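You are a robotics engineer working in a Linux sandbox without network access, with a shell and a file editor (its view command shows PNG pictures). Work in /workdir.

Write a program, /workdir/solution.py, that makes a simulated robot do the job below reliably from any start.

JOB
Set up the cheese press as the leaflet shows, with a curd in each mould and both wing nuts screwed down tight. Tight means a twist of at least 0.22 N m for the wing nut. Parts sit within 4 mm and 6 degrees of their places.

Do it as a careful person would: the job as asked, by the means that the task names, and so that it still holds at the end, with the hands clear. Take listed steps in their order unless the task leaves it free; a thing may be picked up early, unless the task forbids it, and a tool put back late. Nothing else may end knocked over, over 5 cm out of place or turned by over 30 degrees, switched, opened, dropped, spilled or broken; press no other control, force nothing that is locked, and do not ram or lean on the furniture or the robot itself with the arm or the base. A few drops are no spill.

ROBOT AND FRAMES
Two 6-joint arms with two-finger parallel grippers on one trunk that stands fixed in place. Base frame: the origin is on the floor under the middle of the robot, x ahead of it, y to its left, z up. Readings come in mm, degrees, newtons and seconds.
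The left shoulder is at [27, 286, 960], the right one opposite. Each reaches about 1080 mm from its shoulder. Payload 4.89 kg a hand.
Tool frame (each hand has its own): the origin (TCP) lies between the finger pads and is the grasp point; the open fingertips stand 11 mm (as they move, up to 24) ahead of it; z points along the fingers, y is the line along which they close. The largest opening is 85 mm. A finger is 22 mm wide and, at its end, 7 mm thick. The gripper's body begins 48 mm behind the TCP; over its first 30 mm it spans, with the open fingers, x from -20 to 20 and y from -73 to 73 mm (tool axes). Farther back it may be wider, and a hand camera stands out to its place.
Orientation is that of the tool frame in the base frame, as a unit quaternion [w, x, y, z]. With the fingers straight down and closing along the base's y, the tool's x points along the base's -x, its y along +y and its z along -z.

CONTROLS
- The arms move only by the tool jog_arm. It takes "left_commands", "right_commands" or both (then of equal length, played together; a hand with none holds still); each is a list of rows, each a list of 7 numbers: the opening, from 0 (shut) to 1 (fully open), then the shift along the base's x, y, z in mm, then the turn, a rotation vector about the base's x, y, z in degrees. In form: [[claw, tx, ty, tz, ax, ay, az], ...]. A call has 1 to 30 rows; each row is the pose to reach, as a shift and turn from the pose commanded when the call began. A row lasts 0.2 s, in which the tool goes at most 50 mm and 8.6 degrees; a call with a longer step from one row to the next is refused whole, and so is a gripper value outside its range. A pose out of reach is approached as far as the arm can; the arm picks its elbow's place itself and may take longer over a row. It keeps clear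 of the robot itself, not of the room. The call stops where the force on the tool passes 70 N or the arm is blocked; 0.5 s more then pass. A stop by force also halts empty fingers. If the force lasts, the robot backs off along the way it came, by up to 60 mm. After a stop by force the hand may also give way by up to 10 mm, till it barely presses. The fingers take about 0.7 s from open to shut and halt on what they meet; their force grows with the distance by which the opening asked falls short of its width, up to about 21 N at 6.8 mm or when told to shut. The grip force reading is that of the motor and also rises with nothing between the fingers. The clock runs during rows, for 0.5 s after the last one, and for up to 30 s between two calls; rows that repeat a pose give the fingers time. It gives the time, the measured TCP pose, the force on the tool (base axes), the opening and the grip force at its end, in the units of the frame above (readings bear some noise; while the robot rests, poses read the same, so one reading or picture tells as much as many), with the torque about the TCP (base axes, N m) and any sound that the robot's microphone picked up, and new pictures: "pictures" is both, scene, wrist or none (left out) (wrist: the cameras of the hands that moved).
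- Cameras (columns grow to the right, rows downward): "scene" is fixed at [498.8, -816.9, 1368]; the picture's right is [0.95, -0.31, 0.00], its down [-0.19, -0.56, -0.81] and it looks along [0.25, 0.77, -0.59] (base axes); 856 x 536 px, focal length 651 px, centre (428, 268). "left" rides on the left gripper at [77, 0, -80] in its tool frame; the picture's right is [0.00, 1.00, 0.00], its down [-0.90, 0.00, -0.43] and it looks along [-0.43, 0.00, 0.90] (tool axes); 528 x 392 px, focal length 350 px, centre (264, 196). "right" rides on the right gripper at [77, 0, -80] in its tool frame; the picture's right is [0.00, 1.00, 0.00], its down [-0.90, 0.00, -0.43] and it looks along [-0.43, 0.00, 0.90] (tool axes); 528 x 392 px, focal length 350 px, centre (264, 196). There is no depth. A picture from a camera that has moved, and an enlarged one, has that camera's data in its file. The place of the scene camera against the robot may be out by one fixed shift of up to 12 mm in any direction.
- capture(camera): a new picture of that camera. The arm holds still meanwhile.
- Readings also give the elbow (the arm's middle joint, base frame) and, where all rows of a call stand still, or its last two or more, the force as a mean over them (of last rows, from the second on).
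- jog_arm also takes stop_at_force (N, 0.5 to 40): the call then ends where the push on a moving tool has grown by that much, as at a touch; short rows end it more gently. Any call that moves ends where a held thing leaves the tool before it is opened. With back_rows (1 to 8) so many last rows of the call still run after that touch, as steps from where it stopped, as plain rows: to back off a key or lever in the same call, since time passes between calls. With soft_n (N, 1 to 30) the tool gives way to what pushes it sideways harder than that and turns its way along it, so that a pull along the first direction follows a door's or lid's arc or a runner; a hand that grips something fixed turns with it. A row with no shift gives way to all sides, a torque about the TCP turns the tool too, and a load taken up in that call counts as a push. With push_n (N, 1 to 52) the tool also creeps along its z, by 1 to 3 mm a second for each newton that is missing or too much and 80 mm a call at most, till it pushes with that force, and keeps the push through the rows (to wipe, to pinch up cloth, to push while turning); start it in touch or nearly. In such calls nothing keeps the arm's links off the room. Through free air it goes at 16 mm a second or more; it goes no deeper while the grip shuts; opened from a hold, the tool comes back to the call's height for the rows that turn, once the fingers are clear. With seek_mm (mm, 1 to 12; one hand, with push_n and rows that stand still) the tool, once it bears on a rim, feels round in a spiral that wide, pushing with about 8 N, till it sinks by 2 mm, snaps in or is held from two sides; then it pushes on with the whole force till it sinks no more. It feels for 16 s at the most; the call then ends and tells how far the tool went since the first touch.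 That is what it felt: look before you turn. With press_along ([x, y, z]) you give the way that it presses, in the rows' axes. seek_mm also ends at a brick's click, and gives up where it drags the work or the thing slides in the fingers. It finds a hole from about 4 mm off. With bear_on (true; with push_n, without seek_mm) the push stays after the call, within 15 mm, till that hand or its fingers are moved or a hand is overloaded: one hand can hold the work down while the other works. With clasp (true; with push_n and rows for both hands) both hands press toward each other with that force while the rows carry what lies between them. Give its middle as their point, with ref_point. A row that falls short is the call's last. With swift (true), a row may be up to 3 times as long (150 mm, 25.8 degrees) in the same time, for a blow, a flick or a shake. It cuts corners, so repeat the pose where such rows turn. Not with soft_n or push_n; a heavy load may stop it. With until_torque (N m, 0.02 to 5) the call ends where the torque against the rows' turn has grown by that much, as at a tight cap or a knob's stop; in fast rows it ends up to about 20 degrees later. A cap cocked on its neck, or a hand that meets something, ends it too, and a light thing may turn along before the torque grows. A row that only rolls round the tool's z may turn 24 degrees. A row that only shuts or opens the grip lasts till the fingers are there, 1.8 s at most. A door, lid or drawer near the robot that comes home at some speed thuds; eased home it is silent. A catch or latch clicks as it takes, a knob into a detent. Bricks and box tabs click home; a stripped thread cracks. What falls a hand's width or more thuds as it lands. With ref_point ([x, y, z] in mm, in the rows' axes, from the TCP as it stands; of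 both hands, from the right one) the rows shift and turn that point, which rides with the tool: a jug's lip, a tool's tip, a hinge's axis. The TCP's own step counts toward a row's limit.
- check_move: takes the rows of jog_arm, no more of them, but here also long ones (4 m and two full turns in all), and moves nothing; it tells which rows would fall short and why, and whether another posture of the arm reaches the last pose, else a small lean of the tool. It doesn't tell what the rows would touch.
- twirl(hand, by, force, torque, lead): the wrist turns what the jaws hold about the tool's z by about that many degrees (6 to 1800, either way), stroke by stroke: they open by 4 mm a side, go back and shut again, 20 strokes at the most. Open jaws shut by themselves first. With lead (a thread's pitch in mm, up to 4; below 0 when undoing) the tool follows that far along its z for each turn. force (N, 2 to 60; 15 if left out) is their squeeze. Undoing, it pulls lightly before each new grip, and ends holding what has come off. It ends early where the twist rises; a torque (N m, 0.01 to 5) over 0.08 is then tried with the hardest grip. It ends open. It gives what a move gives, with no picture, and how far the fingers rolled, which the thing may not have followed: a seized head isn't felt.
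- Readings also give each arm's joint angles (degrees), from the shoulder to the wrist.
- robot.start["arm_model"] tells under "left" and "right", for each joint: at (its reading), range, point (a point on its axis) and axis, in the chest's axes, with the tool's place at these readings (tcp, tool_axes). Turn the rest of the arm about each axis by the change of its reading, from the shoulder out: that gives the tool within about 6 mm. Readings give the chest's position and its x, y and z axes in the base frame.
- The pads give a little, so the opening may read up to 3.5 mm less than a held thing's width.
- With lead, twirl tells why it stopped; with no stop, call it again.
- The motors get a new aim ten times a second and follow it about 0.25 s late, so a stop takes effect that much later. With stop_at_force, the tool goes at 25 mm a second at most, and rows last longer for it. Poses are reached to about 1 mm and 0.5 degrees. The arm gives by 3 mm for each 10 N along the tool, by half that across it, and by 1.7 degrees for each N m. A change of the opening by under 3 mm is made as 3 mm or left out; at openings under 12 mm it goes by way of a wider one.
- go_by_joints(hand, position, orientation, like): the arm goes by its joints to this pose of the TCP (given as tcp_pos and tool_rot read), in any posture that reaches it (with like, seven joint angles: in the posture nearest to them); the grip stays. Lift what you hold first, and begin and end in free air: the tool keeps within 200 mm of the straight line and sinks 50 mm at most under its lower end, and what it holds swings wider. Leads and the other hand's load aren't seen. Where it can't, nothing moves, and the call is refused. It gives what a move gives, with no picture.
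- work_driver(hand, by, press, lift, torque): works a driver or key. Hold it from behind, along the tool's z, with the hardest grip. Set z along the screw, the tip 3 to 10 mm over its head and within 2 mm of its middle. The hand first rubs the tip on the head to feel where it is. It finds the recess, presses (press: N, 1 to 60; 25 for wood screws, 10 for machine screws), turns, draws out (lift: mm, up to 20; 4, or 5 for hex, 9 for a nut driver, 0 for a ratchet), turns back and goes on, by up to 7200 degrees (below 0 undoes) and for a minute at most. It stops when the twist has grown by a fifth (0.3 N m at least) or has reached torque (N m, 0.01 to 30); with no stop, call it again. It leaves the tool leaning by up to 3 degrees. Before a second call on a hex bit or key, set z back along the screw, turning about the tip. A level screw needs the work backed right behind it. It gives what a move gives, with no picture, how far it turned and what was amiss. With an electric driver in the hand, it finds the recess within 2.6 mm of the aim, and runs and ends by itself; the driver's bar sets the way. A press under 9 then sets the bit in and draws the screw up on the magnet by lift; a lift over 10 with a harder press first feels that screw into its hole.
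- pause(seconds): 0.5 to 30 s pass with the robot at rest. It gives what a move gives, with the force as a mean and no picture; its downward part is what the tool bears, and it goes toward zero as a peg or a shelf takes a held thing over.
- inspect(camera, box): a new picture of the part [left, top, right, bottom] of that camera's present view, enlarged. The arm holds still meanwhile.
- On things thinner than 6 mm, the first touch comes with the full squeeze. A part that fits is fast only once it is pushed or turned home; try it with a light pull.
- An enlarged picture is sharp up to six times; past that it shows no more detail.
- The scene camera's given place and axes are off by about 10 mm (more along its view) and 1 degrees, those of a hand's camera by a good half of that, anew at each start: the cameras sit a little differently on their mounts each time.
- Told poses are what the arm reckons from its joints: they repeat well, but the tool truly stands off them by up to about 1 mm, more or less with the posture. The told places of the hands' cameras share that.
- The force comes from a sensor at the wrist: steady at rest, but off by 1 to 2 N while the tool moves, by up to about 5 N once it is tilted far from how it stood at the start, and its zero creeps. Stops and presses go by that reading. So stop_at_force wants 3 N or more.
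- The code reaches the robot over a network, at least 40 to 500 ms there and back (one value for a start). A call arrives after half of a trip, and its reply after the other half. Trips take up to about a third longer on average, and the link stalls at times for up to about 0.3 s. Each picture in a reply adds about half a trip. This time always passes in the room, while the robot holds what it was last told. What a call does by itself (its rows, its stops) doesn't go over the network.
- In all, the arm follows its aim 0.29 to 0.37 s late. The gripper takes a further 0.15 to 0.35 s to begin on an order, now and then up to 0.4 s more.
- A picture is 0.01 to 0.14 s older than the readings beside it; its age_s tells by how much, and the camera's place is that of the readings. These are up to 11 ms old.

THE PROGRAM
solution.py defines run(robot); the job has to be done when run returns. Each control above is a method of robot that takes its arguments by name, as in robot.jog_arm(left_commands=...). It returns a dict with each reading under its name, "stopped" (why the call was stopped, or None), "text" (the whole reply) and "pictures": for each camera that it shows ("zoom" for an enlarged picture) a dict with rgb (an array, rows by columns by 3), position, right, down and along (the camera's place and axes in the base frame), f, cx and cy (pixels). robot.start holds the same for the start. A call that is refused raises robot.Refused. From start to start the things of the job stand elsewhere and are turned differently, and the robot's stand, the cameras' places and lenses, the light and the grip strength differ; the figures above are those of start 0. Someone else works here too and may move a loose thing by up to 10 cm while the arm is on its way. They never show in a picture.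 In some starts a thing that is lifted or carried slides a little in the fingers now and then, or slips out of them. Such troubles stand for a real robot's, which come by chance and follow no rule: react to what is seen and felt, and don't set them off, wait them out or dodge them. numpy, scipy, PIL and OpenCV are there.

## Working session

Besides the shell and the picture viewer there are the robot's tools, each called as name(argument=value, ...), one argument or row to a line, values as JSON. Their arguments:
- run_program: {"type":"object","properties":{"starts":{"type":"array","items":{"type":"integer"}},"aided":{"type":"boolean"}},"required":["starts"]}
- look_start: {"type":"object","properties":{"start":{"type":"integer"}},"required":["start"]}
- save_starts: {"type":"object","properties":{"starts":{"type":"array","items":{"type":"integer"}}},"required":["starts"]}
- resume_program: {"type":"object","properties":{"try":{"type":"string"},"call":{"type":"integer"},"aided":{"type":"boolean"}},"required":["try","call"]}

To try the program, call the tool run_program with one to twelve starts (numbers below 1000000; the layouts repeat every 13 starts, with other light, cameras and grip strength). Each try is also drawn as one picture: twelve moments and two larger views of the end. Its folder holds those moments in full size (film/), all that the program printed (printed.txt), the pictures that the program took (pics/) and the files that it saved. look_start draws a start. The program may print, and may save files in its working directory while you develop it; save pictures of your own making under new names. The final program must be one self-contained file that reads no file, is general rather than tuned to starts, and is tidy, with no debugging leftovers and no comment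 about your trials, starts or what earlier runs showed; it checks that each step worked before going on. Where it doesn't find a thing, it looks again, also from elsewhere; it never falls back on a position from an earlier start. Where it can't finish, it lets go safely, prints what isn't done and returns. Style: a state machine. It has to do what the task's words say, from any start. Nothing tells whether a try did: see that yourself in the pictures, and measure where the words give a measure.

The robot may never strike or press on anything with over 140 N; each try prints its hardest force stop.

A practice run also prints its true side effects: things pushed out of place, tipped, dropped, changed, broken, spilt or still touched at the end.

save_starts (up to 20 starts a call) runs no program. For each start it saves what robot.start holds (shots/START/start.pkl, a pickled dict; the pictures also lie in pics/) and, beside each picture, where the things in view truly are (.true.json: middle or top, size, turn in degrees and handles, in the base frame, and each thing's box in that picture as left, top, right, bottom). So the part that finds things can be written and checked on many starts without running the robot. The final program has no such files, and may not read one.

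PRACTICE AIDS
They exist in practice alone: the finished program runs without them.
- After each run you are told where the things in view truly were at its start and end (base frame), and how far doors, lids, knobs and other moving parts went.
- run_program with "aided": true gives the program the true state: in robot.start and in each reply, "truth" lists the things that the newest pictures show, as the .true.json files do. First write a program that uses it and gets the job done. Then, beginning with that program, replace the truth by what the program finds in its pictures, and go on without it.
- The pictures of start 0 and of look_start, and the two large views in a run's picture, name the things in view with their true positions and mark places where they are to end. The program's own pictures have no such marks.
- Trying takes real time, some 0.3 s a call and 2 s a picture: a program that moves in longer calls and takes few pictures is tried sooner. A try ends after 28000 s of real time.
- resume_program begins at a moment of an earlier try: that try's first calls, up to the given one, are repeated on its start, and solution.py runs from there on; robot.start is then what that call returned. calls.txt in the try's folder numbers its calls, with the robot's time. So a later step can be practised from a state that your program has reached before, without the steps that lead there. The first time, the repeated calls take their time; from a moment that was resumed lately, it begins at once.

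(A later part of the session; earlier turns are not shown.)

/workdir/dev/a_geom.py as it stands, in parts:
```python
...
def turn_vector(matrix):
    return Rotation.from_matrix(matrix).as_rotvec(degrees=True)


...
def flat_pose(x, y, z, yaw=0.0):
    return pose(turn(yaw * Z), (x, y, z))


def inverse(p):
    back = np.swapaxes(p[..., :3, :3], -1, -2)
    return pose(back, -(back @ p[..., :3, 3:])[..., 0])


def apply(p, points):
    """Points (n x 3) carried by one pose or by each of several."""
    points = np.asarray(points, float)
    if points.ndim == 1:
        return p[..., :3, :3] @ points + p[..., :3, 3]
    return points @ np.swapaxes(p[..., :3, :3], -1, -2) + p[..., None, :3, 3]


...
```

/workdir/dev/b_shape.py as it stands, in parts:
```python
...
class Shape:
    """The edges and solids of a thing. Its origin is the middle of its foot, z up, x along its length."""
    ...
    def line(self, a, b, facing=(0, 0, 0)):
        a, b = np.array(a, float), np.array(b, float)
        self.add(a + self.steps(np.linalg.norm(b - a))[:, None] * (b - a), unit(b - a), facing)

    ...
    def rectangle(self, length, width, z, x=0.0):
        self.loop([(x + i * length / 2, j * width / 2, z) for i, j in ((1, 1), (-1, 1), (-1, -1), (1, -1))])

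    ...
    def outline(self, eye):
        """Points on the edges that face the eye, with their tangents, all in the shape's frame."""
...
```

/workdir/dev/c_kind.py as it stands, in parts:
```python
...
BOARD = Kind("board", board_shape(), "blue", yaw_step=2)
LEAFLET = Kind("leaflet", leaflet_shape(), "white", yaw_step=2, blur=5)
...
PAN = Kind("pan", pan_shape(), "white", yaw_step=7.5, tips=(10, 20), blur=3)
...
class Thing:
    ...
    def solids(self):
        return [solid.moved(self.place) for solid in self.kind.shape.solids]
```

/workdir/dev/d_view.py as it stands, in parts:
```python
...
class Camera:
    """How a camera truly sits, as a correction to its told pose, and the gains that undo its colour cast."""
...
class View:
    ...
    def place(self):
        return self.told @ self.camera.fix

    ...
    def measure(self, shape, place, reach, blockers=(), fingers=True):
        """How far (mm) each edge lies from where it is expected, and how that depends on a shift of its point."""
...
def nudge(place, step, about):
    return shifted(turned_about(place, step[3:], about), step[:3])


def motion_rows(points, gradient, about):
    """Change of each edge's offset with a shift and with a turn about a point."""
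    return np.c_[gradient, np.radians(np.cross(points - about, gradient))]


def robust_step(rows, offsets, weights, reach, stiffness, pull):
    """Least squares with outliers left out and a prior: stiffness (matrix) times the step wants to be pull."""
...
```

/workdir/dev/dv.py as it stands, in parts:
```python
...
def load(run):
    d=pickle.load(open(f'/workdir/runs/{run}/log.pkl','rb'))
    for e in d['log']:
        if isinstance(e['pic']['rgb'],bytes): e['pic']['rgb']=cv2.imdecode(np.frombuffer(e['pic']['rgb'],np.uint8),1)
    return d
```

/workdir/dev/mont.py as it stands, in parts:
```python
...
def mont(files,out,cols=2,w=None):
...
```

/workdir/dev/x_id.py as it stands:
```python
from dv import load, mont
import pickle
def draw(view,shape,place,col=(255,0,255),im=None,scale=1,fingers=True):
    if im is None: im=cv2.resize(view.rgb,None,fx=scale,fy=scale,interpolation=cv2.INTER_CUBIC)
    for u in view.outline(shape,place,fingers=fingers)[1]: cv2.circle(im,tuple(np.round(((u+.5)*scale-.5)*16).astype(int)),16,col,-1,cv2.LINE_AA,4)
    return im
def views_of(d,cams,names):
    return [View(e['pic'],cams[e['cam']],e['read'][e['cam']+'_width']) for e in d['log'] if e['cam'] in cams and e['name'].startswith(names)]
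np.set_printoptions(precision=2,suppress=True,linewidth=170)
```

View /tmp/m.png

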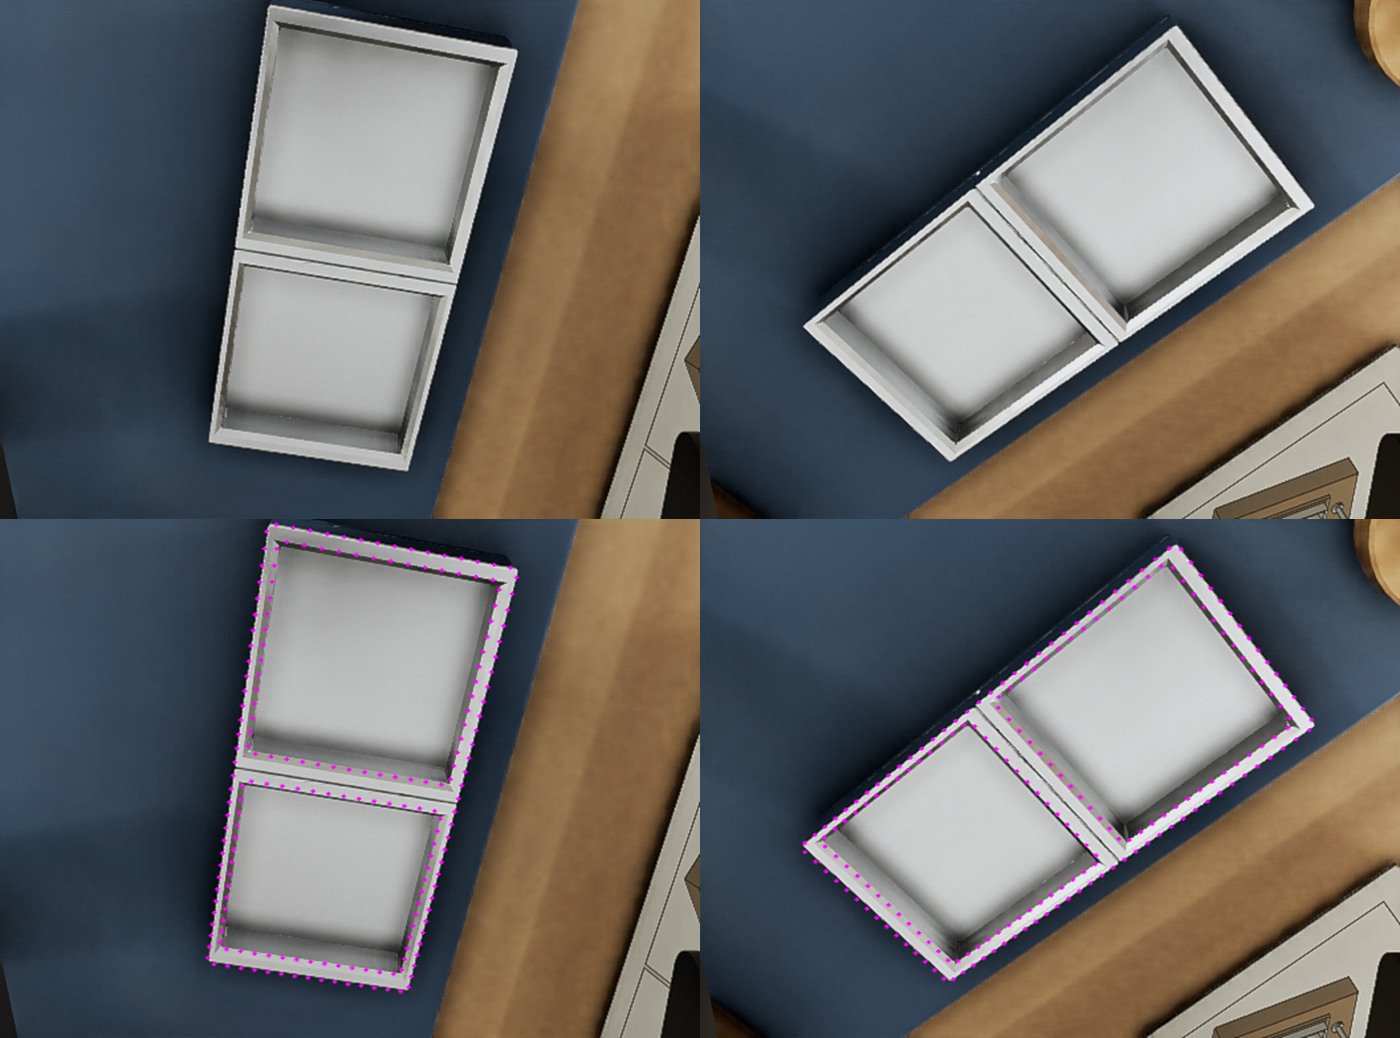

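```bash
cd /workdir/dev; cat >> x_id.py <<'E'
def identify(make,params,groups,reaches,slack=(20,20,.3,.02,.02,20),free=None):
    from scipy.spatial import cKDTree
    free=free or list(params); n=len(free)+6*len(groups); guess=[g[0] for g in groups]
    for reach in reaches:
        shape=make(params); var=[make({**params,k:params[k]+1e-3}) for k in free]; R=[];O=[];W=[];Wi=[]
        for gi,(place,views,*bl) in enumerate(groups):
            for v in views:
                m=v.measure(shape,place,reach,*bl); v.cache={}
                if not m: continue
                r=np.zeros((len(m[2]),n)); o=len(free)+6*gi; r[:,o:o+6]=motion_rows(m[0],m[1],place[:3,3])
                eye=apply(inverse(place),v.eye); loc=apply(inverse(place),m[0])
                for k,sv in enumerate(var):
                    pts=sv.outline(eye)[0]; dd,ii=cKDTree(pts).query(loc)
                    r[:,k]=np.sum((np.where(dd[:,None]<1e-2,(pts[ii]-loc)/1e-3,0)@place[:3,:3].T)*m[1],1)
                R.append(r);O.append(m[2]);W.append(m[3]/(0.3+m[5]+.3*reach)**2);Wi.append(np.full(len(m[2]),m[4]))
        sig=np.r_[[3.]*len(free),np.tile(slack,len(groups))]
        stray=np.concatenate([np.zeros(len(free))]+[np.r_[g[0][:3,3]-q[:3,3],turn_vector(g[0][:3,:3]@q[:3,:3].T)] for g,q in zip(groups,guess)])
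        R=np.vstack(R);O=np.concatenate(O)
        st,inf=robust_step(R,O,np.concatenate(W),np.concatenate(Wi),np.diag(1/sig**2),-stray/sig**2)
        for k,name in enumerate(free): params[name]+=st[k]
        for gi,g in enumerate(groups): g[0]=nudge(g[0],st[len(free)+6*gi:][:6],g[0][:3,3])
    print({k:round(float(v),2) for k,v in params.items()},'res %.2f'%np.median(np.abs(O-R@st)))
def cams_of(s):
    cal=pickle.load(open('/workdir/dev/cal2.pkl','rb')); cams={h:Camera() for h in('left','right')}
    for h in cams: cams[h].fix=cal[s][h]
    return cams
E
cat > t7.py <<'E'
exec(''.join(open('/workdir/dev/'+f).read() for f in('a_geom.py','b_shape.py','c_kind.py','d_view.py','e_scene.py','x_id.py')))
G=[];B=[];LF=[]
for s in (0,5,7,8,9,11,12):
    d=load('006_start%d'%s); cams=cams_of(s); t=[t for t in d['truth'] if 'pan' in t['name']][0]
    vs=views_of(d,cams,('z whey','survey'))
    if s==8: vs+=views_of(load('007_start8'),cams,('pan',))
    G.append([flat_pose(*t['centre'][:2],t['foot_top_z'][0],t['yaw']),vs])
    t=[t for t in d['truth'] if 'board' in t['name']][0]; b=flat_pose(*t['centre'][:2],730,t['yaw']); B.append([b,views_of(d,cams,('survey','base'))])
    t=[t for t in d['truth'] if 'leaflet' in t['name']][0]; LF.append([flat_pose(*t['centre'][:2],730,t['yaw']),B[-1][1]])
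def pan(p):
    s=Shape(4); s.rectangle(p['L'],p['W'],p['z']); s.solids=PAN.shape.solids[:2]
    for k in(-1,1): s.rectangle(p['l'],p['w'],p['zi'],k*p['x'])
    return s
p=dict(L=126.,W=59.,z=15.,l=55.,w=53.5,zi=13.5,x=31.5); identify(pan,p,G,(2,1.5,1.5,1,1,.8,.8))
def board(p):
    s=Shape(12)
    for k in (-1, 1):
        s.line((-355, k * p['w'], p['z']), (355, k * p['w'], p['z'])); s.line((k * p['l'], -135, p['z']), (k * p['l'], 135, p['z']))
    return s
identify(board,dict(w=150.,l=370.,z=11.),B,(4,3,2,2,1.5),(1,1,.1,.02,.02,.3))
ims=[draw(v,pan(p),G[3][0]) for v in G[3][1][-3:]]
for k in (0,3,5):
    v=[v for v in LF[k][1] if len(v.outline(LEAFLET.shape,LF[k][0])[0])>25][k%2]; im=draw(v,LEAFLET.shape,LF[k][0]); ims.append(draw(v,BOARD.shape,B[k][0],(0,255,0),im))
mont(ims,'/tmp/m.png',3,500)
E
python t7.py
```

```text
{'L': 126.28, 'W': 59.87, 'z': 15.89, 'l': 55.26, 'w': 56.41, 'zi': 13.16, 'x': 31.48} res 0.36
{'w': 149.54, 'l': 369.68, 'z': 11.36} res 0.31
```

View /tmp/m.png

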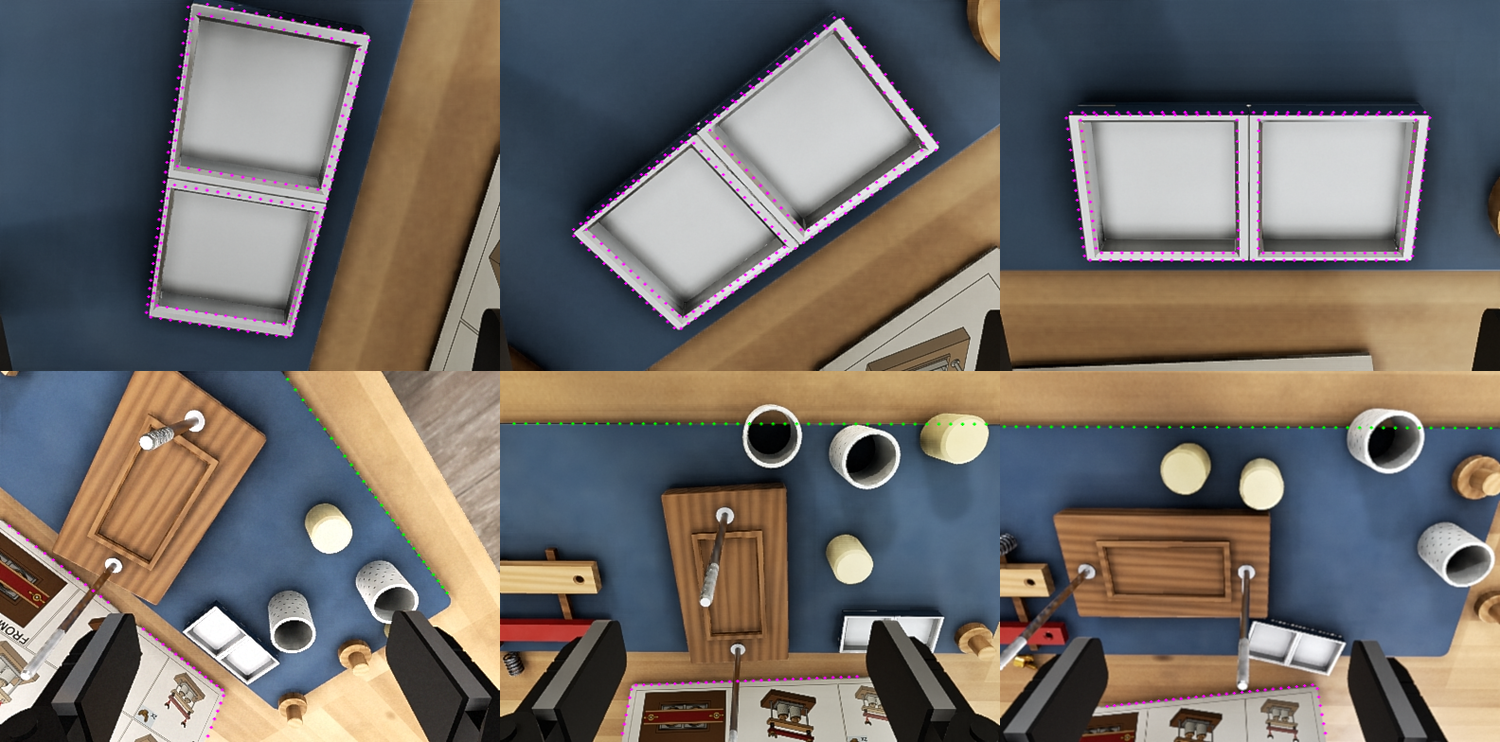

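```bash
cd /workdir/dev; python - <<'E'
s=open('t7.py').read()
s=s[:s.index('def pan(p)')]+'''
def pan(p):
    s=Shape(4); s.rectangle(p['L'],p['W'],p['z']); s.solids=PAN.shape.solids[:2]
    for k in(-1,1):
        s.line((k*p['x1'],-24,p['zi']),(k*p['x1'],24,p['zi'])); s.line((k*p['x2'],-24,p['zi']),(k*p['x2'],24,p['zi']))
    s.line((0,-27,p['zg']),(0,27,p['zg']))
    return s
p=dict(L=126.,W=59.,z=15.,x1=4.,x2=59.,zi=13.5,zg=15.5); identify(pan,p,G,(2,1.5,1.5,1,1,.8,.8))
Z_=[[g[0],[v for v in g[1] if v.f>400]] for g in G]; identify(pan,p,Z_,(1,.8,.8,.6,.6))
ims=[draw(v,pan(p),Z_[3][0]) for v in Z_[3][1][-3:]]+[draw(v,pan(p),g[0]) for g in Z_[:3] for v in g[1][:1]]
mont(ims,'/tmp/m.png',3,500)
'''
open('t7.py','w').write(s)
E
python t7.py
```

```text
{'L': 126.34, 'W': 59.88, 'z': 15.68, 'x1': 3.95, 'x2': 58.81, 'zi': 14.06, 'zg': 17.21} res 0.34
{'L': 125.15, 'W': 58.92, 'z': 16.24, 'x1': 4.82, 'x2': 58.58, 'zi': 14.19, 'zg': 17.13} res 0.06
```

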